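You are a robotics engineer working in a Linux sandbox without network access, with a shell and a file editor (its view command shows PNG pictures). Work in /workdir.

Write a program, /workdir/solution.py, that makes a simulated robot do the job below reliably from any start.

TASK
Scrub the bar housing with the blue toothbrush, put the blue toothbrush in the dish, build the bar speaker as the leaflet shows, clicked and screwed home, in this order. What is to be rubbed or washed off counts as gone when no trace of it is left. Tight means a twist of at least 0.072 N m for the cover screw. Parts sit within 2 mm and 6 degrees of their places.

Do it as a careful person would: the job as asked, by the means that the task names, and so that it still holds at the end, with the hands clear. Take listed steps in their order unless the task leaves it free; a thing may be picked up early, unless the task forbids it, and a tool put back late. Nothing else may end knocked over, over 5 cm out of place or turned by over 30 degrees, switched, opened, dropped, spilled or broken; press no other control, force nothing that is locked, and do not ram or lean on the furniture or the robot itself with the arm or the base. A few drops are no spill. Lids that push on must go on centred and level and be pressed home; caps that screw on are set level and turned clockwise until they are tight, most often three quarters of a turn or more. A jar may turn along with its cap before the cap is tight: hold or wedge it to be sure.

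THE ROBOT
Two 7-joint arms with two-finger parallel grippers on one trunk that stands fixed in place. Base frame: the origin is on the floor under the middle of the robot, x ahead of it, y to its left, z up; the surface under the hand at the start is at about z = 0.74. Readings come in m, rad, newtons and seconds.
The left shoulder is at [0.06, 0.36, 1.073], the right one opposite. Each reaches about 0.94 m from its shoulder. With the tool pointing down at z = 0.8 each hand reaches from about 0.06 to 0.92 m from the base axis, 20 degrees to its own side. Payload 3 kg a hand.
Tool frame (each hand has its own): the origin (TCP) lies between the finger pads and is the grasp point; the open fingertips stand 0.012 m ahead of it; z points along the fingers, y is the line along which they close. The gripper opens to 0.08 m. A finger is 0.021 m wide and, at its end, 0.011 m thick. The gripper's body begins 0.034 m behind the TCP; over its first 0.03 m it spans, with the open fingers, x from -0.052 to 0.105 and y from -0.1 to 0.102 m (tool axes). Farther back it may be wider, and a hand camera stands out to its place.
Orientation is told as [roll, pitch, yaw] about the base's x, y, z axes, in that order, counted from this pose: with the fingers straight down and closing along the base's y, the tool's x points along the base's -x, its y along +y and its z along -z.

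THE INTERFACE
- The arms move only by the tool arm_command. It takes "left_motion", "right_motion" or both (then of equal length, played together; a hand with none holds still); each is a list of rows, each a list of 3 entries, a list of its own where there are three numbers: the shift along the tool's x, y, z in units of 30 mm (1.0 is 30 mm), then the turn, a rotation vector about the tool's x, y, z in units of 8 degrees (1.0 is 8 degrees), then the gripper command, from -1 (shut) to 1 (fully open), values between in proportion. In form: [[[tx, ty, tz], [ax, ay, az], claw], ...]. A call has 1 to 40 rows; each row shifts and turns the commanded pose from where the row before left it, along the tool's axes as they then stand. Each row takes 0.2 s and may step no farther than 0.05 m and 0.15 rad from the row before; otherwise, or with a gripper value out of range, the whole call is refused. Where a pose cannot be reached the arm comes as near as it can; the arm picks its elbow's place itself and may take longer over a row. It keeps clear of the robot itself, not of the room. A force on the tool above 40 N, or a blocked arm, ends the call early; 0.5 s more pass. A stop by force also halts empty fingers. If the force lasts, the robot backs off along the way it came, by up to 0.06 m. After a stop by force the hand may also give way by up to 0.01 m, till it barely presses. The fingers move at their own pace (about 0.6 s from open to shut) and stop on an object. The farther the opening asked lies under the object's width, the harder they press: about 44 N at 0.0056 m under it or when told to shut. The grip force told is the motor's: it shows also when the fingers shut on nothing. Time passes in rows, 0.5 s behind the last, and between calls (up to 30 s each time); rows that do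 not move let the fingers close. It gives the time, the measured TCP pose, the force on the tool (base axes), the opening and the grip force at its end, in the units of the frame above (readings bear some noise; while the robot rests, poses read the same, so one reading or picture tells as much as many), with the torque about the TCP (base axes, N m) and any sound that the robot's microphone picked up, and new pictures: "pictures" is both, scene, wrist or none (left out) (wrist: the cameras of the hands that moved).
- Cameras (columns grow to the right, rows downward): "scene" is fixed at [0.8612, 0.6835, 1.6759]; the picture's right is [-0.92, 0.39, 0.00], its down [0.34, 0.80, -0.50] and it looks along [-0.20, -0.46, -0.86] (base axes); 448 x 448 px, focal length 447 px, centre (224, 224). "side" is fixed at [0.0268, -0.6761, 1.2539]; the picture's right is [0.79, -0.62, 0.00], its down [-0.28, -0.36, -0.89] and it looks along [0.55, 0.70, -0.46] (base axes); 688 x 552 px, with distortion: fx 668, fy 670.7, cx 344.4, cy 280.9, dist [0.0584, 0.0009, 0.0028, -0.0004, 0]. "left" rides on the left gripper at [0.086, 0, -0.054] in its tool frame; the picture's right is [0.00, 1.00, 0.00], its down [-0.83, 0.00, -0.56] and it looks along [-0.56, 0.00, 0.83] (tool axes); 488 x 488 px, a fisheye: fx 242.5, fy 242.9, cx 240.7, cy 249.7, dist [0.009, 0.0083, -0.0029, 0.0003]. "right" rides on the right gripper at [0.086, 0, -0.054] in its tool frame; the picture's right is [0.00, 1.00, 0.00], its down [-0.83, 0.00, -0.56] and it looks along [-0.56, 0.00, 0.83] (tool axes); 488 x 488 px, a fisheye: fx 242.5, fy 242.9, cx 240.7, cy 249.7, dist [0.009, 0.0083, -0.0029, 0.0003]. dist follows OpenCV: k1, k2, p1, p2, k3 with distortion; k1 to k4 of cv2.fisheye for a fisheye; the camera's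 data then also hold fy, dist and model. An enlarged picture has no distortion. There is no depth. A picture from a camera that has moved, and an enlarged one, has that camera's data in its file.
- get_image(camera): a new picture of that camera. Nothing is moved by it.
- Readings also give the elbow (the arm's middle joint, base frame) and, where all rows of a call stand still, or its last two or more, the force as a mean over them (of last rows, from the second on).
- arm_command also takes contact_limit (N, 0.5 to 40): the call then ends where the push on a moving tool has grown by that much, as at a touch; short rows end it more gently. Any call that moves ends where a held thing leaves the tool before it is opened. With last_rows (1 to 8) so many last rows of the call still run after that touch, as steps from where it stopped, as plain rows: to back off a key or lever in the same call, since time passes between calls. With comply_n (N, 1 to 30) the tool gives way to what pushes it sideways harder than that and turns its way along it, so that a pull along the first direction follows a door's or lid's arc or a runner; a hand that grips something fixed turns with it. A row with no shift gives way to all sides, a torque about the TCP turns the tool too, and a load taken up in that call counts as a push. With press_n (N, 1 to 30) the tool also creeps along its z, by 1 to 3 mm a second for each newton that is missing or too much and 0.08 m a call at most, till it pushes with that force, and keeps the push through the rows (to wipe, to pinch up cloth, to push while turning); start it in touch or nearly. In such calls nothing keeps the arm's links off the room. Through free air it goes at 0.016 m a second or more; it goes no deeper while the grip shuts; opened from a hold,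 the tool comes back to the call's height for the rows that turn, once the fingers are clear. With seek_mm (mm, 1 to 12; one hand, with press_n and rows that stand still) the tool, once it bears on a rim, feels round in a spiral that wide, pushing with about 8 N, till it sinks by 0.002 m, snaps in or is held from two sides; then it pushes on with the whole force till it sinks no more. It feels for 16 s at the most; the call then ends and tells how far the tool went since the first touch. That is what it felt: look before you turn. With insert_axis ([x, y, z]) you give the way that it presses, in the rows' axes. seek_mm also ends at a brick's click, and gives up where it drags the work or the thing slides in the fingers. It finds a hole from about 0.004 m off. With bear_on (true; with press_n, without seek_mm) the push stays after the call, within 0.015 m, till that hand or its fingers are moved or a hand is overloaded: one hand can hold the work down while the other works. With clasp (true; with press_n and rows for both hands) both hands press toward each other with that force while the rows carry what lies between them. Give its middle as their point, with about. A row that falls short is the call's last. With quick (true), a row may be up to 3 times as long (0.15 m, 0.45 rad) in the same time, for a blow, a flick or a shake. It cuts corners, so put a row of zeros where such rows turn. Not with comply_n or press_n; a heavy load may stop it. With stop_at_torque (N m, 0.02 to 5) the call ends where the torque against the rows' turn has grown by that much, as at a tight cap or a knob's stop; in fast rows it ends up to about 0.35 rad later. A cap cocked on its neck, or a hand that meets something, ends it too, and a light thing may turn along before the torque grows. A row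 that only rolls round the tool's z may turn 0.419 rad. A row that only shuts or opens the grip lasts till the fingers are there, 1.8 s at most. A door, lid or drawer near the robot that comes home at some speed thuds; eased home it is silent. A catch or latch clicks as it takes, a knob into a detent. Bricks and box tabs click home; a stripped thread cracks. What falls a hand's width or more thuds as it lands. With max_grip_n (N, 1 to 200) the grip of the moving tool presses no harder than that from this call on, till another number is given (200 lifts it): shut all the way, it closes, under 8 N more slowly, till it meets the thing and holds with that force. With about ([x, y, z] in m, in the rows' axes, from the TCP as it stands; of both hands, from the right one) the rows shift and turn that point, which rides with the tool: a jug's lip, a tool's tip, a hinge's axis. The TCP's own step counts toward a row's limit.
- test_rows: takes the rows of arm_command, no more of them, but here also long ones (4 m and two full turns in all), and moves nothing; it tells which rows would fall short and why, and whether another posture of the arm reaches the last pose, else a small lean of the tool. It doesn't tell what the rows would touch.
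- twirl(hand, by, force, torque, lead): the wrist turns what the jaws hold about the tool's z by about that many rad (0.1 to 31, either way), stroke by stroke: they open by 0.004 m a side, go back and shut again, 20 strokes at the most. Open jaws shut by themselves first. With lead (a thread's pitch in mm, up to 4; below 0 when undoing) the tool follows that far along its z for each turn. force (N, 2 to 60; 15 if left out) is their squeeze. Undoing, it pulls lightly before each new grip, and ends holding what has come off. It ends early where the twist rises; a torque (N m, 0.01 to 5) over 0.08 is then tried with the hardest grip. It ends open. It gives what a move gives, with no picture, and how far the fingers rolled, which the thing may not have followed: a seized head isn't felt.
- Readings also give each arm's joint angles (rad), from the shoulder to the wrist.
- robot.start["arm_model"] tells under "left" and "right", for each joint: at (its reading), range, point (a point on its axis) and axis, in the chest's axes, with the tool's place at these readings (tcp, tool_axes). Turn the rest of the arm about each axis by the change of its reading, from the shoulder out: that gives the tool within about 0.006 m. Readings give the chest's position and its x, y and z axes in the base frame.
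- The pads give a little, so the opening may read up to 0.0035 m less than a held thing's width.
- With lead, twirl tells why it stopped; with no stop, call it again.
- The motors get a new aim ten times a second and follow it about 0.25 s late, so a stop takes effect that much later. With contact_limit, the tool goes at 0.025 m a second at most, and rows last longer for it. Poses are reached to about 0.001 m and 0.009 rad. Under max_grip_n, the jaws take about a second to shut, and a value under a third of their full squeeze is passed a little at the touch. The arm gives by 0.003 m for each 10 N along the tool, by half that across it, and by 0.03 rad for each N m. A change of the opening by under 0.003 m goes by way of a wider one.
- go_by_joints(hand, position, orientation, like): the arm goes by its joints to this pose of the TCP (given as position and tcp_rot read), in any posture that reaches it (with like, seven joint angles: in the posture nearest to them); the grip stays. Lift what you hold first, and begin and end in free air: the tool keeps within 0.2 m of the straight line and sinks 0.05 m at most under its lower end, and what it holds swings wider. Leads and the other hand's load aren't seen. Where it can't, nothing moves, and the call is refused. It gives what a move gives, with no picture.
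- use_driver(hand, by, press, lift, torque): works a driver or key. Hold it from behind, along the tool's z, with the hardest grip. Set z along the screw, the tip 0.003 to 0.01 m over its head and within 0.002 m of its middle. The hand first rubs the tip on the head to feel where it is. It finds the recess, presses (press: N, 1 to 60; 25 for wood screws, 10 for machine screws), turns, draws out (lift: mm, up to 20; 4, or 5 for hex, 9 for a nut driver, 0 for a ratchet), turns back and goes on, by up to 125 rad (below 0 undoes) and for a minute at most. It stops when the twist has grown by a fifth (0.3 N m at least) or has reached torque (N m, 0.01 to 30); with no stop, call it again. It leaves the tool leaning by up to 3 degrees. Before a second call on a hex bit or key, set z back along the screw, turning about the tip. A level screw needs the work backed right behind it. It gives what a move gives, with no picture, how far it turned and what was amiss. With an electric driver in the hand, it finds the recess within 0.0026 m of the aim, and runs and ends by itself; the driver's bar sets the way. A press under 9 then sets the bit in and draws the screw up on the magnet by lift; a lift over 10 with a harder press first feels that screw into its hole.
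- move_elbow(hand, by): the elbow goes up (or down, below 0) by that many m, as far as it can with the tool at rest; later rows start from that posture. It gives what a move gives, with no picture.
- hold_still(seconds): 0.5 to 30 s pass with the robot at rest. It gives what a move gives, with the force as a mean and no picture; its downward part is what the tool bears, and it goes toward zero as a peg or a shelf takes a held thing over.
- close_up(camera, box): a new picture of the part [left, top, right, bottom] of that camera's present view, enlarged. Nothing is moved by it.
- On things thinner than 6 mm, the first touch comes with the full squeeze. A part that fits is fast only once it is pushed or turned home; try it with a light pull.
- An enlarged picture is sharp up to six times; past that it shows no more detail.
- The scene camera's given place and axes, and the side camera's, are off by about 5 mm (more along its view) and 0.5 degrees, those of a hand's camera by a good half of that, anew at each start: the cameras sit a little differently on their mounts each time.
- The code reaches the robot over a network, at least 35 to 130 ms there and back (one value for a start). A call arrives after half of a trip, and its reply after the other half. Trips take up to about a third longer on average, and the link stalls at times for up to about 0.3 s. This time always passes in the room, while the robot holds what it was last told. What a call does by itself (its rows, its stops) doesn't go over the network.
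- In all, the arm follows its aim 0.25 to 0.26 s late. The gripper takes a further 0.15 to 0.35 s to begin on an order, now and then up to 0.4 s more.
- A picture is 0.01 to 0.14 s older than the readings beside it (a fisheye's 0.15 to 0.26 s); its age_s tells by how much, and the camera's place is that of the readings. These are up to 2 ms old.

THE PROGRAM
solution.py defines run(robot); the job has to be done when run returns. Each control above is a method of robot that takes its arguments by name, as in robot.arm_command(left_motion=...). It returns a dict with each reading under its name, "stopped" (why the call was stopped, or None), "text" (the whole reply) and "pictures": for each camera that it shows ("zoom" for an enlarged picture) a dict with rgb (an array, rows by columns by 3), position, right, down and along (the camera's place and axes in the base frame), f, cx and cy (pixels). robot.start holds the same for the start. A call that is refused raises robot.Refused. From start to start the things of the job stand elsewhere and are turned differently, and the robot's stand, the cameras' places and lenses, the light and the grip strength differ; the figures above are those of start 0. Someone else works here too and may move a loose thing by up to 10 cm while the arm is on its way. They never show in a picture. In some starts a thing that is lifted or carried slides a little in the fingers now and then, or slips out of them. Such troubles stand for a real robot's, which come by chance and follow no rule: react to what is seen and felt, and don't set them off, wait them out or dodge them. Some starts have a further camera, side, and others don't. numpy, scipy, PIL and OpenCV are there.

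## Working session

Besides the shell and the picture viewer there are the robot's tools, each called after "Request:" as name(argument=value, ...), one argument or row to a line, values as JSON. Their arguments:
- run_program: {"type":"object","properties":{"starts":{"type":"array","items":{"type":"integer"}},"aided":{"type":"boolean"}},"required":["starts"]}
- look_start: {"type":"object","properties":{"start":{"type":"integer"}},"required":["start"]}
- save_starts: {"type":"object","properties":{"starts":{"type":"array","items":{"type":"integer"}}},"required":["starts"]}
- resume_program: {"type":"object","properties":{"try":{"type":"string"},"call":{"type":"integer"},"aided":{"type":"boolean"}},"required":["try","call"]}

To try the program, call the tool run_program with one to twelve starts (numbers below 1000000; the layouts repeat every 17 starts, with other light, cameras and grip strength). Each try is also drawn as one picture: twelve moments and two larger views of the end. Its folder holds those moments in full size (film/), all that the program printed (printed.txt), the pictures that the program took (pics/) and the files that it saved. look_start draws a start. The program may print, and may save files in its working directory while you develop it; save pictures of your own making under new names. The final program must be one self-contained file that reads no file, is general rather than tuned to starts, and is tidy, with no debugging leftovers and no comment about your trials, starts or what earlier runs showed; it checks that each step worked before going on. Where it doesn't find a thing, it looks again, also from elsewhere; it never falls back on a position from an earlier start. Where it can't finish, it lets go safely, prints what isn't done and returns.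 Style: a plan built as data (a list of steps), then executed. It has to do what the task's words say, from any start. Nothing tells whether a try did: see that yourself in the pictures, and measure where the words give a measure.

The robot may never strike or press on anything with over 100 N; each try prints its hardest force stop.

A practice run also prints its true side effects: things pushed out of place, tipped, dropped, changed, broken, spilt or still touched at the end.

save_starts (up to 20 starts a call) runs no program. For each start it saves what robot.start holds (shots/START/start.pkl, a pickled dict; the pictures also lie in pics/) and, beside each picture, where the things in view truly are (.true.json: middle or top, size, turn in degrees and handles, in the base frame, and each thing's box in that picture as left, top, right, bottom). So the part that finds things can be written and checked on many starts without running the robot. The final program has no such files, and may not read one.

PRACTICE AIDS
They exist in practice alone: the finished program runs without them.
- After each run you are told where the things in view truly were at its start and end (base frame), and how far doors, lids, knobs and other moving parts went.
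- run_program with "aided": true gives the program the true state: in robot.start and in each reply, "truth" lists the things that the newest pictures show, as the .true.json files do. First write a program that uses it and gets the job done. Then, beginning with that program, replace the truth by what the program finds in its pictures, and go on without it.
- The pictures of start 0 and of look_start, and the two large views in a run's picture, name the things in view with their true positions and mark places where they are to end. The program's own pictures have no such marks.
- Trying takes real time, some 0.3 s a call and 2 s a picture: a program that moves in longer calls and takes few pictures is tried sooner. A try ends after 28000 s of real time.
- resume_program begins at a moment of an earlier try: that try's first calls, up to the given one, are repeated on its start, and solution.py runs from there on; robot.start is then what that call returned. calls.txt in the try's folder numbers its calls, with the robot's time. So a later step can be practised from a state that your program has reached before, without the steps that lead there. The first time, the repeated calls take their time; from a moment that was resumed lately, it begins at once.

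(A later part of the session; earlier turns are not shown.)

```bash
cd /workdir && cat dev/wrap.py; cat dev/lg; cat dev/lgm; cut -c1-170 runs/054_start6/log.txt | tail -60
```

```text
"""development wrapper: logs, saves views and fits, pickles the state at each step for resuming"""
import sys,os,time,pickle,glob,traceback
os.environ['OMP_NUM_THREADS']='1'; os.environ['OPENBLAS_NUM_THREADS']='1'
sys.path.insert(0,'/workdir/dev')
import main
from main import *
cv2.setNumThreads(1)
np.set_printoptions(precision=1,suppress=True,linewidth=200)
KINDS={k.name:k for k in vars(main).values() if isinstance(k,Kind)}
def kind_named(n): return KINDS[n]
Kind.__reduce__=lambda k:(kind_named,(k.name,))
def _vs(v):
    d={k:x for k,x in v.__dict__.items() if k not in('tint','slopes','maps','rgb')}; d['rgb']=v.rgb.astype(np.uint8); return d
def _vset(v,d): v.__dict__.update(d); v.rgb=v.rgb.astype(np.float32); v.maps={}
View.__getstate__=_vs; View.__setstate__=_vset
Arm.__getstate__=lambda a:{k:x for k,x in a.__dict__.items() if k not in('robot','reading')}
def xyz(T): return np.r_[T[:3,3]-[0,0,TABLE],Rotation.from_matrix(T[:3,:3]).as_euler('xyz',degrees=True)]
class S: cap=3400; calls=0; t0=time.time(); sim=0; n=0; truth=None; f=None; depth=0; job=None
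def log(*a):
    print('%4d %4.0f %4.0f'%(S.calls,S.sim,time.time()-S.t0),*a,file=S.f,flush=True)
class Spy:
    def __init__(s,r): s.r=r; s.start=r.start; s.Refused=r.Refused
    def __getattr__(s,n):
        def f(**k):
            if time.time()-S.t0>S.cap: raise TimeoutError('cap')
            S.calls+=1; x=getattr(s.r,n)(**k); S.sim=x.get('time_s',S.sim)
            if x.get('truth'): S.truth=x['truth']
            h=k.get('hand') or ('left' if 'left_motion' in k else 'right' if 'right_motion' in k else None)
            extra=[l[:150] for l in x['text'].split('\n') if not l.startswith(('left_','right_','chest','time_s','stops so far')) and 'joints allow' not in l and 'changed by as much' not in l] if n!='close_up' else []
            if h: log('   .',n[:3],h[0],len(k.get(h+'_motion',[])),*['%s=%s'%(a[:5],b) for a,b in k.items() if a in('contact_limit','press_n','seek_mm')],np.array(x[h+'_position'])*1000-[0,0,740],np.degrees(x[h+'_tcp_rot']),'F',np.array(x[h+'_force']),'o%.1f'%(x[h+'_opening']*1000),'q%.0f,%.0f,%.0f'%tuple(np.degrees(x[h+'_joint angles'][:3])),'TOUCH' if 'as much' in (x['stopped'] or '') else '',*extra)
            elif extra: log('   .',n,*extra)
            return x
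        return f
def patch(owner,name,after=None,before=None):
    old=getattr(owner,name)
    def new(*a,**k):
        if before: before(*a,**k)
        r=old(*a,**k)
        if after: after(r,*a,**k)
        return r
    setattr(owner,name,new)
def saved(v,arm,*a,**k):
    S.n+=1; v.name='v%03d'%S.n; v.truth=S.truth; pickle.dump(v,open('v/%s.pkl'%v.name,'wb')); log('  pic',v.name,arm.name)
def fitted(f,guesses,views,others,*a,**k):
    if S.depth: return
    names=[v.name for v in views]
    log('  fit',f.body.kind.name,xyz(f.body.pose),'d',change_between(guesses[0].body.pose,f.body.pose),'e%.2f c%.2f o%.2f n%d'%(f.edges,f.colour,f.odds,f.seen),'' if f.good else 'BAD',*names[-3:])
    pickle.dump(([replace(g,body=replace(g.body,views=())) for g in guesses],names,[replace(b,views=()) for b in others],replace(f,body=replace(f.body,views=()))),open('v/f%04d_%s_%s.pkl'%(S.calls,names[-1] if names else '',f.body.kind.name.replace(' ','_')),'wb'))
def searching(*a,**k): S.depth+=1
def searched(fs,kind,views,area,others,*a,**k):
    S.depth-=1; log('  search',kind.name,*['| %s e%.2f c%.2f q%.2f'%(xyz(f.body.pose),f.edges,f.colour,f.quality) for f in fs[:6]],views[-1].name)
    if fs and len(views)==1: pickle.dump(([],[views[0].name],[replace(b,views=()) for b in others],replace(fs[0],body=replace(fs[0].body,views=()))),open('v/f%04d_%s_%s.pkl'%(S.calls,views[0].name,kind.name.replace(' ','_')),'wb'))
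def grasped(g,arm,body,*a,**k):
    log('  grasp',body.kind.name,arm.name,*(['none'] if g is None else [xyz(raised(g.before@DOWN,TABLE)),'open %.0f cost %.1f'%(g.opening,g.cost)]))
def truth_line(job):
    T={}
    for t in S.truth or []: T.setdefault(t['name'],[]).append(t)
    if 'bar housing' not in T: return
    h=T['bar housing'][0]; H=pose(h['centre'][0]*1000,h['centre'][1]*1000,TABLE,yaw=h['yaw']+90); out=[]
    for n,ts in T.items():
        for t in ts:
            if 'centre' in t and n!='bar housing':
                p=carried(inv(H),np.array(t['centre'])*1000)
                if abs(p[0])<48 and abs(p[1])<200 and n.split()[-1][:4] in job_name(): out.append('%s %s yaw %.0f tilt %s'%(n,p.round(0),t['yaw']+90,t['tilt']))
    if out: log('  truth',*out)
def job_name(): return S.step
def install():
    os.makedirs('v',exist_ok=True); S.f=open('log.txt','w')
    patch(Arm,'picture',saved); patch(main,'measure',fitted); patch(main,'search',searched,searching); patch(main,'best_grasp',grasped)
    patch(Bench,'calibrate',lambda r,b,arm:log('  calib',arm.name,np.round(change_between(np.eye(4),inv(MOUNT)@arm.eye.mount),2).tolist(),xyz(b.mounted[0].pose)))
    patch(Job,'dirt',lambda r,*a:log('  dirt',len(r),*([r.min(0),r.max(0)] if len(r) else [])))
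    patch(Job,'sits',lambda r,j,arm,part,base,place,*a:log('  sits',r,change_between(base.pose@place,part.pose),'clicked',arm.clicked))
    patch(Setback,'__init__',lambda r,e,*a:log('SETBACK',*a))
def run(robot,state=None,first=0,last=999,steps=None,go_on=False,cap=3400):
    S.cap=cap
    install(); spy=Spy(robot); main.print=lambda *a:None
    if state:
        job,first,S.calls,S.n=pickle.load(open(state,'rb')); r=spy.hold_still(seconds=.5)
        for a in (job.left,job.right): a.robot,a.reading=spy,r; a.aim=a.tool
        for f in glob.glob(os.path.dirname(state)+'/v/v*.pkl'):
            if int(f[-7:-4])<=S.n: os.symlink(os.path.realpath(f),'v/'+os.path.basename(f))
    else: job=Job(spy)
    S.job=job; fails=0
    for number,step in enumerate(PLAN):
        if number<first or number>last or (steps and number not in steps): continue
        pickle.dump((job,number,S.calls,S.n),open('s%02d.pkl'%number,'wb')); log('STEP',number,step[0])
        S.step=step[0]
        try: ok=carry_out(job,*step); truth_line(job)
        except TimeoutError: print('time cap at',number); break
        except Exception: log(traceback.format_exc()); print(traceback.format_exc()[-600:]); ok=False
        if not ok:
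            print('FAILED at',number,step[0])
            if number==0 or not go_on or (number>=23 and number<27 and fails): break
            fails+=number>=23
            if number<23 and (job.left.load or job.right.load) and not carry_out(job,*PLAN[-1]): break
    else: pickle.dump((job,min(last+1,number+1),S.calls,S.n),open('s%02d.pkl'%min(last+1,number+1),'wb'))
    print('calls',S.calls,'sim',S.sim,'real %.0f'%(time.time()-S.t0))
#!/bin/bash
# lg RUN [from-step [to-step]] : log without the move lines ; lgm with
f=$(ls -d /workdir/runs/$1*)/log.txt
awk -v a=${2:-0} -v b=${3:-99} '/ STEP /{s=$5} s>=a && s<=b' $f | grep -v "   \. " | grep -v "  pic " | cut -c1-${W:-210}
#!/bin/bash
f=$(ls -d /workdir/runs/$1*)/log.txt
awk -v a=${2:-0} -v b=${3:-99} '/ STEP /{s=$5} s>=a && s<=b' $f | tr -s ' ' | cut -c1-${W:-210}
 183  408  885    . arm r 1 [ 422.  -476.3   13.6] [ 0.   1.8 89.9] F [ 0.3 -0.3  0.8] o21.1 q-24,21,0 
 185  412  889    . arm r 6 [ 482.  -500.    54.6] [-0.1  0.3 89.9] F [-0.5  0.8  0. ] o21.1 q-36,18,14 
 186  414  890    . arm r 6 conta=6 [ 477.9 -499.5   27.9] [-0.1  0.4 89.9] F [-0.6  0.2  0.6] o21.1 q-33,23,10 
 188  415  893   pic v042 right
 188  415  893   fit blue plug [ 477.8 -514.9   20.8  165.5   89.6 -104.7] d [-0.1  0.7  0.1 -0.2  0.1 -0.2] e0.70 c0.58 o1.00 n657  v042
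 189  418  895    . arm r 9 conta=3 [ 478.9 -500.2   13.9] [ 0.   0.3 90.4] F [-0.2 -0.3  1. ] o21.1 q-31,25,9 TOUCH
 191  420  897    . arm r 1 [ 478.7 -501.    13.9] [ 0.   0.3 90.4] F [1.1 0.2 0.4] o24.8 q-32,25,9 
 192  421  898    . arm r 2 [ 477.7 -499.9   65.8] [ 0.   0.3 90.4] F [ 1.  -0.9  0. ] o24.8 q-37,16,16 
 193  425  900    . arm r 13 [ 536.2 -505.1   91.9] [ 0.  24.  -0.2] F [0.1 0.3 1.1] o24.8 q-17,25,1 
 195  426  903   pic v043 right
 195  426  909   search blue plug | [ 478.7 -516.8    6.  -167.9   90.   -78. ] e0.71 c0.99 q0.64 | [ 463.4 -504.    21.3   90.    -0.    88.4] e0.38 c0.97 q0.28 | [ 473.
 195  426  914   grasp blue plug right none
 195  426  914   grasp blue plug left none
 196  440  921    . arm r 3 [ 475.6 -475.8  152.1] [ 0.  23.9 -0.1] F [-0.3  0.5 -0.8] o24.8 q-16,10,2 
 198  441  923   pic v044 right
 198  441  924   grasp blue plug right [ -8.5   0.   15.9   0.  -90.    0. ] open 32 cost 14.0
 199  443  925    . arm r 1 [ 475.9 -475.8  152. ] [ 0.1 24.  -0.1] F [-0.8 -0.3 -0.2] o32.0 q-16,10,2 
 200  447  928    . arm r 13 [ 479.3 -501.3   53. ] [ 0.1 -0.1 89.8] F [-1.3  0.8 -0.3] o32.0 q-31,18,10 
 202  448  930   pic v045 right
 202  448  932   fit blue plug [ 478.6 -516.8    6.8 -165.6   88.7  -75.5] d [-0.1 -0.   0.8 -1.2 -0.3  0.2] e0.72 c0.84 o0.90 n1878  v043 v045
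 203  451  933    . arm r 1 [ 479.2 -499.6   45.5] [-0.2  1.1 89.8] F [ 0.9  0.1 -0.1] o32.0 q-28,19,7 
 204  453  934    . arm r 7 conta=4 [ 477.5 -500.    14.7] [-0.2  1.  89.8] F [-0.5  0.7 -0.9] o32.0 q-26,25,4 
 205  453  935    . arm r 1 [ 478.8 -500.6   14.7] [-0.2  1.  89.8] F [-0.3 -0.1 -0.5] o32.0 q-26,25,4 
 206  454  936    . arm r 1 [ 478.8 -500.6   14.6] [-0.2  1.  89.8] F [-0.8  0.5 -0.3] o21.1 q-26,25,4 
 208  458  939    . arm r 6 [ 417.7 -465.4   55.3] [ 0.2 -0.2 89.8] F [ 0.6 -0.5  0.4] o21.1 q-30,11,11 
 209  459  941    . arm r 6 conta=6 [ 416.5 -469.5   29.9] [ 0.2 -0.2 89.8] F [-0.3  0.7 -0.2] o21.1 q-27,17,6 
 211  461  943   pic v046 right
 211  461  944   fit blue plug [ 416.5 -485.2   21.5   69.7   89.5  159.3] d [-0.1  0.3 -0.1  0.3  0.2 -0.2] e0.68 c0.55 o1.00 n673  v046
 212  464  946    . arm r 10 conta=3 [ 418.9 -470.4   15. ] [ 0.2 -0.2 89.8] F [-0.4 -0.3  0.7] o21.1 q-25,20,3 TOUCH
 214  466  948    . arm r 1 [ 418.7 -469.4   15.2] [-0.1  0.  90.1] F [ 0.2 -0.5 -0.1] o25.1 q-24,20,3 
 215  467  948    . arm r 2 [ 416.3 -470.3   66.1] [-0.1  0.  90.1] F [-0.4  0.2 -0.1] o25.1 q-34,9,14 
 215  467  948 SETBACK neither hand can bring the blue plug to its place
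 216  470  950    . arm r 9 [ 449.1 -425.    94.1] [ 0.  24.  60.4] F [-0.7  0.5 -1. ] o25.1 q-10,9,6 
 218  472  952   pic v047 right
 218  472  957   search blue plug | [ 419.1 -485.9    6.  -162.3   90.   -72.1] e0.78 c0.99 q0.70 v047
 218  472  963   grasp blue plug right none
 218  472  963   grasp blue plug left none
 219  484  969    . arm r 3 [ 507.9 -455.8  150.2] [ 0.  23.9 60.4] F [ 0.5  0.1 -0.7] o25.1 q-12,8,6 
 221  486  971   pic v048 right
 221  486  973   grasp blue plug right [ -8.5   0.   15.9   0.  -90.    0. ] open 32 cost 14.0
 222  488  974    . arm r 1 [ 507.9 -455.8  150. ] [ 0.  23.9 60.4] F [0.1 0.8 0.1] o31.8 q-12,8,6 
 223  491  975    . arm r 9 [ 420.4 -470.3   55.1] [-0.2  0.3 90.5] F [-0.3 -0.1  0.2] o31.8 q-30,12,10 
 225  492  978   pic v049 right
 225  492  980   fit blue plug [ 419.1 -485.9    6.9 -161.6   88.4  -71.3] d [-0.  -0.   0.9 -1.5 -0.5 -0. ] e0.75 c0.82 o0.90 n1799  v047 v049
 226  495  981    . arm r 1 [ 419.5 -470.2   45.5] [-0.7  1.7 90.4] F [ 0.5  0.8 -0.2] o31.8 q-25,14,4 
 227  497  982    . arm r 7 conta=4 [ 417.8 -470.5   13.9] [-0.7  1.7 90.4] F [-0.2  0.5  0.8] o31.8 q-19,21,-2 
 228  497  983    . arm r 1 [ 418.7 -470.1   14.7] [-0.6  1.7 90.4] F [ 0.2 -0.5 -0.4] o31.8 q-19,21,-2 
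 229  499  983    . arm r 1 [ 418.6 -470.2   14.3] [-0.6  1.7 90.4] F [-0.7  0.6 -0.1] o21.0 q-19,21,-2 
 231  502  987    . arm r 6 [ 481.7 -500.2   57.6] [-0.1  0.5 90.4] F [-0.1  0.4  0.7] o21.0 q-32,17,11 
 232  504  988    . arm r 6 conta=6 [ 479.4 -500.5   27.3] [-0.1  0.5 90.5] F [ 0.  -0.5  0.6] o21.0 q-29,23,8 
 234  505  991   pic v050 right
 234  505  991   fit blue plug [ 479.3 -515.1   19.4  139.4   89.5 -130.4] d [-0.1  1.1  0.1 -0.   0.3 -0.2] e0.69 c0.54 o1.00 n577  v050
 235  508  993    . arm r 9 conta=3 [ 480.4 -500.7   14.4] [-0.7  0.3 90.4] F [-0.6  0.5 -0.2] o21.0 q-28,25,7 TOUCH
 237  510  994    . arm r 1 [ 479.9 -501.6   14.3] [-0.7  0.3 90.4] F [0.4 1.1 0. ] o23.7 q-29,25,7 
 238  511  995    . arm r 2 [ 479.3 -499.9   65.6] [-0.7  0.3 90.5] F [-0.5  0.3  0.9] o23.7 q-34,16,13 
 239  514  997    . arm r 9 [ 509.5 -457.9   91.2] [ 0.1 24.1 59.9] F [ 0.   0.3 -0.3] o23.7 q-7,16,-1 
 241  516 1000   pic v051 right
 241  516 1007   search blue plug | [ 480.2 -517.     6.  -171.5   90.   -80.9] e0.76 c0.99 q0.67 | [ 486.4 -490.8    0.    -0.1   -1.5   89.8] e0.27 c0.05 q0.06 v051
 241  516 1013   grasp blue plug right none
 241  516 1013   grasp blue plug left none
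```

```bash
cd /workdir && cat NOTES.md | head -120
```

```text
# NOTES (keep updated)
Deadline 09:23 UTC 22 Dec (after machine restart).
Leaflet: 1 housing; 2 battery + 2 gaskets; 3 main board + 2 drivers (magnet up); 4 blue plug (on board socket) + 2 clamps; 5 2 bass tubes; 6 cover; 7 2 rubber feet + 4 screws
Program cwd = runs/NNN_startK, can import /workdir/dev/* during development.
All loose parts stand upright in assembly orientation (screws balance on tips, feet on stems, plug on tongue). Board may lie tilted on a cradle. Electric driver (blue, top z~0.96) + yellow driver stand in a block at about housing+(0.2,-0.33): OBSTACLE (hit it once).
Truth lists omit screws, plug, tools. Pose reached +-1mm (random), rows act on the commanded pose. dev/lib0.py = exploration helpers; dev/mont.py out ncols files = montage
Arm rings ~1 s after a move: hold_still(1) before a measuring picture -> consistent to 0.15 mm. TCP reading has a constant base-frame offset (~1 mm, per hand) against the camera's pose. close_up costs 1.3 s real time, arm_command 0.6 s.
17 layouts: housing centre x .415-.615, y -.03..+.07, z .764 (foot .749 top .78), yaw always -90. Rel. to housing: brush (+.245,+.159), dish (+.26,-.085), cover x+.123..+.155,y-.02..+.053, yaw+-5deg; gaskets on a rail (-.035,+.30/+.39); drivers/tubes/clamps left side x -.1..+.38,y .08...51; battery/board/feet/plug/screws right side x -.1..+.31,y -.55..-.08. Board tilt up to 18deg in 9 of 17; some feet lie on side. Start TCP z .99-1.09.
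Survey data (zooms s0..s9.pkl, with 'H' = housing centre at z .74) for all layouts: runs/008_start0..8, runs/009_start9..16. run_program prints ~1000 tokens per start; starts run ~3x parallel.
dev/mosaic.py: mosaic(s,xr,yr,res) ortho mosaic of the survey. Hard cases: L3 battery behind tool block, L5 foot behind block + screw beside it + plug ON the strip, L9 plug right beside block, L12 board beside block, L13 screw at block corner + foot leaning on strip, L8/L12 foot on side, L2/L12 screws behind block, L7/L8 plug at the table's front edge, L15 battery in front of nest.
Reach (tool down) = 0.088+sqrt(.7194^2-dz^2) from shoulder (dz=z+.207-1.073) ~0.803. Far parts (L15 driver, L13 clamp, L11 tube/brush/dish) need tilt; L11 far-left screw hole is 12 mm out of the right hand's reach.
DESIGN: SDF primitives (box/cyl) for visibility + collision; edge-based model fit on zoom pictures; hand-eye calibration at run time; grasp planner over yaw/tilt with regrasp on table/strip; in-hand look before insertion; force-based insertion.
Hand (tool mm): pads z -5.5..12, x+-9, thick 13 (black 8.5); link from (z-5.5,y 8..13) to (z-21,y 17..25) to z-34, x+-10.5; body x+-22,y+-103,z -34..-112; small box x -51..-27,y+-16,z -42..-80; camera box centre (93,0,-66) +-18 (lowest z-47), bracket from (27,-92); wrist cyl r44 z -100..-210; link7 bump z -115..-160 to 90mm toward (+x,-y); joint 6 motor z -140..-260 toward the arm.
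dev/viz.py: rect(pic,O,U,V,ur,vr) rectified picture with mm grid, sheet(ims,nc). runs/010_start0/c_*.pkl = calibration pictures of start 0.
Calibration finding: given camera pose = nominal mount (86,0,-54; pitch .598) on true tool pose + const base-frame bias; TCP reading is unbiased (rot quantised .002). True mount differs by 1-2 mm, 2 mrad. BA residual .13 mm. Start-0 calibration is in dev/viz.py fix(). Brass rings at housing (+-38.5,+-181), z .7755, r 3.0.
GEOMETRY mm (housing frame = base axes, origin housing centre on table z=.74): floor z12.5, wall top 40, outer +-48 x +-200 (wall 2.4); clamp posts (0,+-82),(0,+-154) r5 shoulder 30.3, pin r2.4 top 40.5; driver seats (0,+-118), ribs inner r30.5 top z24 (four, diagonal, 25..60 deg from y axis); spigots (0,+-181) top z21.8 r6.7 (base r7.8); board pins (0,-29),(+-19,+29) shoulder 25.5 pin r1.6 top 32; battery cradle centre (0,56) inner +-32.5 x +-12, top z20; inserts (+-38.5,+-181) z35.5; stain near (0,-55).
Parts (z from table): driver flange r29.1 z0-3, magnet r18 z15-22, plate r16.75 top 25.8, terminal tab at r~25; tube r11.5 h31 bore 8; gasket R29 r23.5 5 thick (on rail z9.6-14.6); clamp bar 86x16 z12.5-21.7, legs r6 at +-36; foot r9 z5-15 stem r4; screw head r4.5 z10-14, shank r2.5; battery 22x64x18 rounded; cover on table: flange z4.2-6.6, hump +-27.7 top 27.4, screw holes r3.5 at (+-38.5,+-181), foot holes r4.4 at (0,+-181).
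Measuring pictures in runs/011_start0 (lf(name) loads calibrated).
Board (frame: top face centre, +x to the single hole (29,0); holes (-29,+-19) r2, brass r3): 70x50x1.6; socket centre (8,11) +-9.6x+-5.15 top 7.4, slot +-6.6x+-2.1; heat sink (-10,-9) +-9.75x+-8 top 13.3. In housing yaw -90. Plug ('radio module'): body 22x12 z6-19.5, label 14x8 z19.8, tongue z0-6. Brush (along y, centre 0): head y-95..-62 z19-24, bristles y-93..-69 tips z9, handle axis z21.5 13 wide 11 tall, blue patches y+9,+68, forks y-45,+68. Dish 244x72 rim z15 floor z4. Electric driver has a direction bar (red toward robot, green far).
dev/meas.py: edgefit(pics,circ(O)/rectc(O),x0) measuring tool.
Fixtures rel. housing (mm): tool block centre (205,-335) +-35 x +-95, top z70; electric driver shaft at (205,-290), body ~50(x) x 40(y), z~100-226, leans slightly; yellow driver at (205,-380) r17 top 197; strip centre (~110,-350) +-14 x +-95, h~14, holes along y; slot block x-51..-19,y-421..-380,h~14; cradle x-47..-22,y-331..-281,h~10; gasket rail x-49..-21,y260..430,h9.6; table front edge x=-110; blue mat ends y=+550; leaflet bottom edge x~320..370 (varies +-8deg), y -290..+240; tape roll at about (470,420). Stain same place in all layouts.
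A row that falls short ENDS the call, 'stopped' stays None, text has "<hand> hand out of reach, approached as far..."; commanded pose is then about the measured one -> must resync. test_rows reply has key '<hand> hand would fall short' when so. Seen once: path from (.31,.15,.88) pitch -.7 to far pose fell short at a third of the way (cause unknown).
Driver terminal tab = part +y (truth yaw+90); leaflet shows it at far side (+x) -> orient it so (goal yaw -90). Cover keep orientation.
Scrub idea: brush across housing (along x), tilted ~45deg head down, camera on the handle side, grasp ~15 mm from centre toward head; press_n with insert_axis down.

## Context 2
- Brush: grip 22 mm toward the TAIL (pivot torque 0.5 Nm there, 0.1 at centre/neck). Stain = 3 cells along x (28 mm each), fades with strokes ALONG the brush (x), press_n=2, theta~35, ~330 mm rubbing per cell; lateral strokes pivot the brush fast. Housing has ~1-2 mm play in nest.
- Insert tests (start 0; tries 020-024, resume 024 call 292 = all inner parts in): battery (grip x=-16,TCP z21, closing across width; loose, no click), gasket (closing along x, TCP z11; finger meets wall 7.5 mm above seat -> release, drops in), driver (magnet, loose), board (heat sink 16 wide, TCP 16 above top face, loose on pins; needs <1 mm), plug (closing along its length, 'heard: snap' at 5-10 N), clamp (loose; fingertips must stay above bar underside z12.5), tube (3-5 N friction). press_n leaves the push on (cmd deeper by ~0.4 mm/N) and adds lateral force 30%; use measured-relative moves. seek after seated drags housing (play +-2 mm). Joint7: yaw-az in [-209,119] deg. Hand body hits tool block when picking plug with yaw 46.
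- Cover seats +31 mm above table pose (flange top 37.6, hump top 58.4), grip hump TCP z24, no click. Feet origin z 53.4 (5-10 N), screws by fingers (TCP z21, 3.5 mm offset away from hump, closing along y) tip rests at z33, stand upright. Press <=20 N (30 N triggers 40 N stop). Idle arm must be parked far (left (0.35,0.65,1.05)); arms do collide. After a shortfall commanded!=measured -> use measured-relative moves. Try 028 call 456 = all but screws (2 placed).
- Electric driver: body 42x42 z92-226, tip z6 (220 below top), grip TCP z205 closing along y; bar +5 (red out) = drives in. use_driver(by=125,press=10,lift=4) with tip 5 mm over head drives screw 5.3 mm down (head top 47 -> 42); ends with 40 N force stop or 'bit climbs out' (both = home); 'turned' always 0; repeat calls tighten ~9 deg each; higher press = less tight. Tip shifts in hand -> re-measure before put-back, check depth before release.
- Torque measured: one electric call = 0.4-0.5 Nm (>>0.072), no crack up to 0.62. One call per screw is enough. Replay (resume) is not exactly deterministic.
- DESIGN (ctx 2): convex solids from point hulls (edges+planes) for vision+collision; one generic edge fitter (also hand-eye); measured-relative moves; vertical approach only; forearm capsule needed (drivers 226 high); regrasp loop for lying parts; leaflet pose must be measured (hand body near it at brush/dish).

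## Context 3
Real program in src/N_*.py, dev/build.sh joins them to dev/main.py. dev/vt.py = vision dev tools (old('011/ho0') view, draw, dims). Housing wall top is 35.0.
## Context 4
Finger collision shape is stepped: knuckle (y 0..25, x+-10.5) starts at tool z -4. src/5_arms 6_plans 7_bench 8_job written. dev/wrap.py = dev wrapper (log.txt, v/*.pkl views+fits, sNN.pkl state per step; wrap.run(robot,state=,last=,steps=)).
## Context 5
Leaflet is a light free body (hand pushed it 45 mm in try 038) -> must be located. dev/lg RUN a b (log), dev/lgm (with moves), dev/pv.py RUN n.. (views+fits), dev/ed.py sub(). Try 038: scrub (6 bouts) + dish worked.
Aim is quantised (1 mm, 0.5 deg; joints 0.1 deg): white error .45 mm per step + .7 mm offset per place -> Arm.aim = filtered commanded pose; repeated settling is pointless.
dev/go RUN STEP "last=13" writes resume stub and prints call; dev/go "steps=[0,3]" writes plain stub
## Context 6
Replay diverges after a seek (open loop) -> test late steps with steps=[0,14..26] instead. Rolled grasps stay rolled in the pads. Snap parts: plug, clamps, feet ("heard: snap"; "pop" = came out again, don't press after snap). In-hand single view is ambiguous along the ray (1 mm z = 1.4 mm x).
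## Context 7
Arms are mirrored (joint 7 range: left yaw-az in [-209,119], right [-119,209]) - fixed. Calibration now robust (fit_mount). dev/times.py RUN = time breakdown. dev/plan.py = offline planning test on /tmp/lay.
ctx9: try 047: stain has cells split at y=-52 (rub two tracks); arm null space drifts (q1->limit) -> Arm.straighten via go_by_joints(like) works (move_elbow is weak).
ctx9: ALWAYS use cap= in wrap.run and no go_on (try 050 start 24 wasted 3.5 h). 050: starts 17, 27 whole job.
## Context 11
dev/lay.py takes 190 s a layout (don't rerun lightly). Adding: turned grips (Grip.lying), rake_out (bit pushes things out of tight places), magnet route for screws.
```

```bash
cd /workdir && W=190 dev/lg 054_start6 10 10 | cut -c1-190; cat runs/054_start6/printed.txt | head
```

```text
 100  222  641 STEP 10 fit the blue plug
 103  229  655   search blue plug | [335.9  -9.6   6.2 179.2  88.5 -78.4] e0.68 c0.99 q0.61 v027
 103  229  659   grasp blue plug right none
 103  229  661   grasp blue plug left none
 107  248  680   grasp blue plug right [-10.    0.    9.7  90.   12.  -90. ] open 30 cost 35.4
 111  256  691   fit blue plug [335.9  -9.    6.2  -0.3  89.3 102.4] d [-0.   0.7 -0.   2.1  0.4  0.3] e0.69 c0.98 o0.90 n2196  v027 v029
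 120  272  714   fit blue plug [ 432.9 -499.7   21.1   79.5   88.9  168.6] d [-0.3 -0.2 -0.1  0.2  1.3 -0.6] e0.69 c0.99 o1.00 n616  v030
 127  285  734   search blue plug | [ 431.6 -499.6    6.1 -171.6   89.3  -82.3] e0.71 c0.99 q0.63 v031
 127  285  741   grasp blue plug right none
 127  285  741   grasp blue plug left none
 130  301  757   grasp blue plug right [ -8.5   0.   15.9   0.  -90.    0. ] open 32 cost 9.1
 134  308  767   fit blue plug [ 431.7 -499.5    6.8 -147.    88.6  -57.6] d [ 0.1  0.1  0.7 -0.5 -0.6  0.2] e0.72 c0.85 o0.90 n1856  v031 v033
 143  321  781   fit blue plug [ 489.9 -517.5   19.2  137.2   89.1 -132.5] d [-0.1  0.7  0.2 -0.5  0.3 -0.2] e0.71 c0.55 o1.00 n664  v034
 150  332  798   search blue plug | [ 489.  -518.5    6.3 -176.6   88.6  -86.9] e0.75 c0.99 q0.66 v035
 150  332  803   grasp blue plug right none
 150  332  804   grasp blue plug left none
 153  348  816   grasp blue plug right [  -8.5    0.    15.9 -180.    90.     0. ] open 32 cost 9.5
 157  355  824   fit blue plug [ 489.  -518.3    6.5    6.    88.8   96.6] d [0.  0.2 0.2 2.7 0.2 0.9] e0.78 c0.97 o0.90 n2016  v035 v037
 165  367  837   fit blue plug [ 421.7 -492.6   21.8  -32.    89.7   57.8] d [ 0.1 -0.2 -0.   0.2 -0.1 -0.1] e0.82 c0.96 o1.00 n671  v038
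 172  379  856   search blue plug | [ 422.1 -492.5    6.2 -178.    88.5  -88.6] e0.75 c0.98 q0.67 v039
 172  379  861   grasp blue plug right none
 172  379  862   grasp blue plug left none
 175  395  874   grasp blue plug right [ -8.5   0.   15.9   0.  -90.    0. ] open 32 cost 14.2
 179  402  881   fit blue plug [ 421.8 -492.4    6.9 -168.    88.3  -78.3] d [-0.3  0.1  0.6 -0.2 -0.3  0.3] e0.74 c0.89 o0.88 n1886  v039 v041
 188  415  893   fit blue plug [ 477.8 -514.9   20.8  165.5   89.6 -104.7] d [-0.1  0.7  0.1 -0.2  0.1 -0.2] e0.70 c0.58 o1.00 n657  v042
 195  426  909   search blue plug | [ 478.7 -516.8    6.  -167.9   90.   -78. ] e0.71 c0.99 q0.64 | [ 463.4 -504.    21.3   90.    -0.    88.4] e0.38 c0.97 q0.28 | [ 473.6 -491.8   -0.    -0
 195  426  914   grasp blue plug right none
 195  426  914   grasp blue plug left none
 198  441  924   grasp blue plug right [ -8.5   0.   15.9   0.  -90.    0. ] open 32 cost 14.0
 202  448  932   fit blue plug [ 478.6 -516.8    6.8 -165.6   88.7  -75.5] d [-0.1 -0.   0.8 -1.2 -0.3  0.2] e0.72 c0.84 o0.90 n1878  v043 v045
 211  461  944   fit blue plug [ 416.5 -485.2   21.5   69.7   89.5  159.3] d [-0.1  0.3 -0.1  0.3  0.2 -0.2] e0.68 c0.55 o1.00 n673  v046
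 215  467  948 SETBACK neither hand can bring the blue plug to its place
 218  472  957   search blue plug | [ 419.1 -485.9    6.  -162.3   90.   -72.1] e0.78 c0.99 q0.70 v047
 218  472  963   grasp blue plug right none
 218  472  963   grasp blue plug left none
 221  486  973   grasp blue plug right [ -8.5   0.   15.9   0.  -90.    0. ] open 32 cost 14.0
 225  492  980   fit blue plug [ 419.1 -485.9    6.9 -161.6   88.4  -71.3] d [-0.  -0.   0.9 -1.5 -0.5 -0. ] e0.75 c0.82 o0.90 n1799  v047 v049
 234  505  991   fit blue plug [ 479.3 -515.1   19.4  139.4   89.5 -130.4] d [-0.1  1.1  0.1 -0.   0.3 -0.2] e0.69 c0.54 o1.00 n577  v050
 241  516 1007   search blue plug | [ 480.2 -517.     6.  -171.5   90.   -80.9] e0.76 c0.99 q0.67 | [ 486.4 -490.8    0.    -0.1   -1.5   89.8] e0.27 c0.05 q0.06 v051
 241  516 1013   grasp blue plug right none
 241  516 1013   grasp blue plug left none
/workdir/dev/wrap.py:39: UserWarning: Gimbal lock detected. Setting third angle to zero since it is not possible to uniquely determine all angles.
  if after: after(r,*a,**k)
time cap at 10
calls 241 sim 515.7 real 1014
```

```bash
cd /workdir && W=170 dev/lg 054_start11 10 10 ; echo; W=170 dev/lg 054_start3 4 4
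```

```text
  96  256  651 STEP 10 fit the blue plug
  99  262  666   search blue plug | [ 891.2 -283.    -0.     0.1   -0.  -153.3] e0.84 c0.91 q0.78 | [ 871.3 -300.2   11.2   91.4   -0.1  116.6] e0.35 c0.11 q0.07 v027
  99  262  669   grasp blue plug right none
  99  262  670   grasp blue plug left none
 102  282  690   grasp blue plug right none
 102  282  691   grasp blue plug left none
 108  296  709   fit tool block [ 819.6 -315.8   -0.     0.     0.1    0.1] d [-0.7 -0.7  0.   0.  -0.   0. ] e0.51 c0.94 o1.00 n1735  v029 v030
 108  296  710   fit electric driver [ 819.7 -273.     6.1   -0.1   -0.3   -0. ] d [ 0.2  0.8  0.1 -0.1 -0.4 -0.1] e0.75 c0.86 o1.00 n1840  v029 v030
 108  296  711   grasp electric driver right [  0.   0. 191.   0.  -0.  90.] open 51 cost 2.4
 113  305  721   fit electric driver [ 820.3 -272.6    6.4   -0.1   -0.5    0.1] d [ 0.5  0.4  0.3  0.1 -0.2  0.1] e0.74 c0.78 o0.88 n3056  v029 v030 v031
 117  312  731   grasp blue plug right none
 117  312  732   grasp blue plug left none
 123  324  753   fit electric driver [ 888.4 -265.7   26.5   -0.3   -6.     0.1] d [ 0.6  0.1 -0.  -0.1 -0.2 -0.1] e0.80 c0.59 o1.00 n2798  v032 v033
 130  336  782   search blue plug | [ 901.  -309.    -0.     0.1   -0.    31. ] e0.85 c0.88 q0.78 | [ 877.  -317.5    5.9    6.6   89.8   36.2] e0.32 c0.08 q0.06 v034
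 130  336  783   grasp blue plug right none
 130  336  784   grasp blue plug left none
 136  356  813   fit electric driver [ 905.8 -289.2   28.5   -9.2   -0.1   89.8] d [ 0.4 -0.2  0.1 -0.  -0.1 -0.1] e0.72 c0.57 o1.00 n2901  v035 v036
 143  372  838   search blue plug v037
 178  442  956   search blue plug | [ 868.4 -326.6    5.9 -121.1   90.   -97.9] e0.53 c0.60 q0.31 | [1090.   475.1    6.   166.5   90.   -87.8] e0.42 c0.99 q0.28 | [1048.
 181  461  983   search blue plug | [ 892.4 -317.4    6.2  175.1   88.9   17.6] e0.65 c0.99 q0.58 v048
 181  461  984   grasp blue plug right none
 181  461  985   grasp blue plug left none
 187  480 1007   fit electric driver [ 879.9 -302.1   28.2   -6.2   -0.1   90. ] d [ 0.7  0.1 -0.1  0.  -0.3  0.1] e0.76 c0.58 o1.00 n2796  v049 v050
 194  491 1028   search blue plug | [ 896.4 -351.9    6.1  168.    89.3  -12.7] e0.78 c0.99 q0.60 v051
 194  491 1029   grasp blue plug right none
 194  491 1030   grasp blue plug left none
 200  513 1056   fit electric driver [ 890.6 -331.6   26.3    6.2    0.1  -89.7] d [ 0.6  0.2  0.1  0.  -0.2  0.1] e0.78 c0.55 o1.00 n2153  v052 v053
 207  525 1079   search blue plug | [ 864.2 -377.     5.9  -64.5   89.   -84.1] e0.66 c0.95 q0.57 v054
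 207  525 1080   grasp blue plug right none
 207  525 1080   grasp blue plug left none
 213  547 1108   fit electric driver [ 867.3 -364.    27.6    0.2   -5.9   45. ] d [ 0.3 -0.2  0.  -0.  -0.1 -0.2] e0.78 c0.55 o1.00 n2741  v055 v056
 220  561 1133   search blue plug | [ 902.5 -389.9    5.9   84.    89.6 -101.7] e0.68 c0.87 q0.47 v057
 220  561 1135   grasp blue plug right none
 220  561 1135   grasp blue plug left none
 226  579 1156   fit electric driver [ 906.4 -373.4   27.2    6.5    6.3 -134.1] d [ 0.3  0.1  0.1 -0.  -0.1  0.3] e0.80 c0.55 o1.00 n2158  v058 v059
 235  593 1173   search blue plug v060
 235  593 1174 SETBACK the left hand finds no place to look from
 239  601 1184   fit electric driver [ 820.1 -274.2   75.3    0.1    0.    -0.2] d [ 0.2  0.1 -0.1  0.1 -0.1 -0.1] e0.75 c0.64 o1.00 n1173  v061
 239  601 1184   fit tool block [ 820.3 -314.9   -0.     0.     0.1    0. ] d [ 0.7  0.9  0.   0.   0.  -0. ] e0.81 c0.92 o1.00 n750  v061
 246  618 1201   grasp blue plug right none
 246  618 1202   grasp blue plug left none
 249  626 1210   grasp blue plug right none
 249  626 1210   grasp blue plug left none
 255  639 1221   fit tool block [ 819.8 -315.5   -0.     0.     0.1    0.1] d [-0.5 -0.6 -0.  -0.   0.   0. ] e0.60 c0.95 o1.00 n1285  v063 v064
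 255  639 1222   fit electric driver [ 819.9 -273.3    6.    -0.8   -0.1    0.5] d [ 0.2  0.2  0.  -0.8 -0.2  0.5] e0.79 c0.80 o1.00 n1605  v063 v064
 255  639 1222   grasp electric driver right [ -0.  -0. 191.   0.  -0. -90.] open 51 cost 5.4
 260  651 1232   fit electric driver [ 819.8 -273.5    6.5   -0.8   -0.1    0.2] d [-0.2 -0.2  0.5 -0.   0.  -0.4] e0.76 c0.75 o0.88 n2861  v063 v064 v065
 265  659 1239   grasp blue plug right none
 265  659 1239   grasp blue plug left none
 271  673 1261   fit electric driver [ 872.7 -392.    29.5    0.1   -4.2   -0.4] d [-0.6  0.6 -0.7  0.2  0.2 -0.1] e0.78 c0.60 o1.00 n2839  v066 v067
 278  691 1297   search blue plug | [ 877.4 -445.1    6.1  175.6   89.4  -26.3] e0.62 c0.99 q0.55 v068
 278  691 1298   grasp blue plug right none
 278  691 1299   grasp blue plug left none
 286  710 1329   fit electric driver [ 879.7 -425.9   28.9    2.5    3.  -134.7] d [-0.1  0.5 -0.1  0.1 -0.   0.1] e0.75 c0.58 o1.00 n2805  v069 v070
 293  721 1353   search blue plug | [ 853.8 -461.5    6.   -96.3   89.8   41.7] e0.67 c0.99 q0.60 v071
 293  721 1355   grasp blue plug right none
 293  721 1355   grasp blue plug left none
 299  742 1379   fit electric driver [ 858.1 -439.6   28.6    1.     1.4 -134.6] d [-0.8  0.1 -0.   0.1  0.3  0.1] e0.77 c0.57 o1.00 n2832  v072 v073
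 306  754 1400   search blue plug | [ 828.1 -483.1   14.9 -177.8   89.9  -63.9] e0.75 c0.98 q0.62 v074
 306  754 1400   grasp blue plug right [ -7.    0.6   7.9  -5.  -90.    0. ] open 32 cost 11.4
 310  770 1420   fit electric driver [ 820.4 -272.8   76.5    0.2    0.     0.8] d [ 0.3  0.2 -0.1  0.  -0.1 -0.2] e0.73 c0.55 o1.00 n1231  v075
 310  770 1420   fit tool block [ 819.4 -314.7   -0.     0.     0.1    0. ] d [-0.4  0.8  0.   0.  -0.  -0.1] e0.66 c0.98 o1.00 n1125  v075
 317  786 1442   grasp blue plug right none
 317  786 1442   grasp blue plug left none
 320  798 1453   grasp blue plug right [ -7.    0.    7.9   0.  -90.    0. ] open 32 cost 14.9
 324  806 1461   fit blue plug [ 827.3 -482.8    6.6  168.7   88.7  -76.9] d [-0.8  0.3 -8.3 -1.2 -0.2  0.5] e0.62 c0.97 o0.90 n1500  v074 v077
 324  806 1462   grasp blue plug right [ -7.    0.    7.9   0.  -90.    0. ] open 32 cost 16.2
 328  812 1471   fit blue plug [ 827.4 -483.1    7.   176.3   88.1  -69.4] d [ 0.1 -0.2  0.4 -0.5 -0.4 -0. ] e0.66 c0.96 o0.88 n2608  v074 v077 v078
 336  826 1486   fit blue plug [ 629.9 -541.2   19.5   10.6   89.3  100.5] d [ 0.   0.2 -0.1  0.5  0.1 -0. ] e0.72 c0.35 o1.00 n566  v079
 343  837 1501   search blue plug | [ 630.  -541.4    5.9 -172.1   90.   -81.6] e0.69 c0.99 q0.62 | [ 614.6 -528.4   21.5   90.    -0.    88.3] e0.33 c0.97 q0.23 v080
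 343  837 1506   grasp blue plug right none
 343  837 1507   grasp blue plug left none

  64  151  574 STEP 4 fit the battery
  68  192  597   search battery | [ 875.9 -419.5   -0.    -0.    -0.     2. ] e0.80 c0.94 q0.77 v022
  68  192  611   grasp battery right none
  68  192  612   grasp battery left none
  71  215  643   grasp battery right none
  71  215  644   grasp battery left none
  77  240  668   fit tool block [ 770.1 -365.4   -0.    -0.     0.    -0.1] d [-0.  -0.2  0.  -0.  -0.  -0. ] e0.52 c0.87 o1.00 n1810  v024 v025
  77  240  668   fit electric driver [ 770.4 -323.     6.1   -0.1   -0.5   -0.1] d [ 0.2  0.3  0.2 -0.1 -0.5 -0. ] e0.75 c0.83 o1.00 n1870  v024 v025
  77  240  669   grasp electric driver right [  0.   0. 191.   0.  -0.  90.] open 51 cost 2.5
  82  249  681   fit electric driver [ 770.5 -322.7    6.5   -0.1   -0.5   -0.3] d [ 0.   0.4  0.4  0.  -0.1 -0.2] e0.75 c0.76 o0.88 n3118  v024 v025 v026
  86  257  701   grasp battery right none
  86  257  703   grasp battery left none
  92  280  742   fit electric driver [ 876.7 -399.5   29.3    0.1   -4.1   -0.4] d [ 0.5  0.7  0.6  0.1 -0.2 -0.3] e0.82 c0.53 o1.00 n2235  v027 v028
  99  293  767   search battery | [ 879.7 -485.1   -0.    -0.     0.    11.5] e0.77 c0.94 q0.74 v029
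  99  293  770   grasp battery right [ -2.7   0.   18.5   0.  -20.    0. ] open 32 cost 16.9
 103  303  785   fit electric driver [ 769.9 -324.5   75.3   -0.2    0.1    0. ] d [-0.4  0.1 -0.1  0.1  0.1  0.1] e0.77 c0.56 o1.00 n1171  v030
 103  303  785   fit tool block [ 770.1 -364.4   -0.    -0.     0.    -0.1] d [-0.1  1.   0.   0.   0.   0. ] e0.80 c0.92 o1.00 n770  v030
 110  319  815   grasp battery right [-15.9  -0.8  21.6   5.  -20.  -12. ] open 38 cost 22.6
 115  335  829   fit battery [ 879.8 -484.8   -0.     0.     0.    10.9] d [ 0.1  0.3 -0.  -0.   0.  -0.7] e0.61 c0.94 o1.00 n1051  v029 v031
 116  337  831 SETBACK the right arm did not get through: stopped in row 1 (right hand): the arm was blocked (forearm on something outside); the commanded pose is now the
 119  344  839   search battery | [ 879.5 -484.9   -0.     0.     0.    11.5] e0.77 c0.95 q0.74 v032
 119  344  845   grasp battery right [-27.1   1.1  22.2   0.   10.  168. ] open 38 cost 24.2
 123  356  855   fit battery [ 879.3 -485.    -0.    -0.     0.    11.5] d [-0.2 -0.1 -0.  -0.   0.  -0. ] e0.72 c0.94 o1.00 n1375  v032 v033
 125  360  858 SETBACK the right arm did not get through: stopped in row 5 (right hand): the arm was blocked (forearm on something outside); the commanded pose is now the
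 128  364  864   search battery | [ 879.5 -485.    -0.     0.    -0.    11.6] e0.76 c0.94 q0.73 v034
 128  364  876   grasp battery right [-15.9  -0.8  21.6   5.  -20.  -12. ] open 38 cost 27.6
 133  387  892   fit battery [ 879.6 -485.    -0.     0.     0.    11.5] d [ 0.1  0.  -0.  -0.   0.  -0.1] e0.63 c0.93 o1.00 n1245  v034 v035
 135  390  895 SETBACK the right arm did not get through: stopped in row 2 (right hand): the arm was blocked (forearm on something outside); the commanded pose is now the
```

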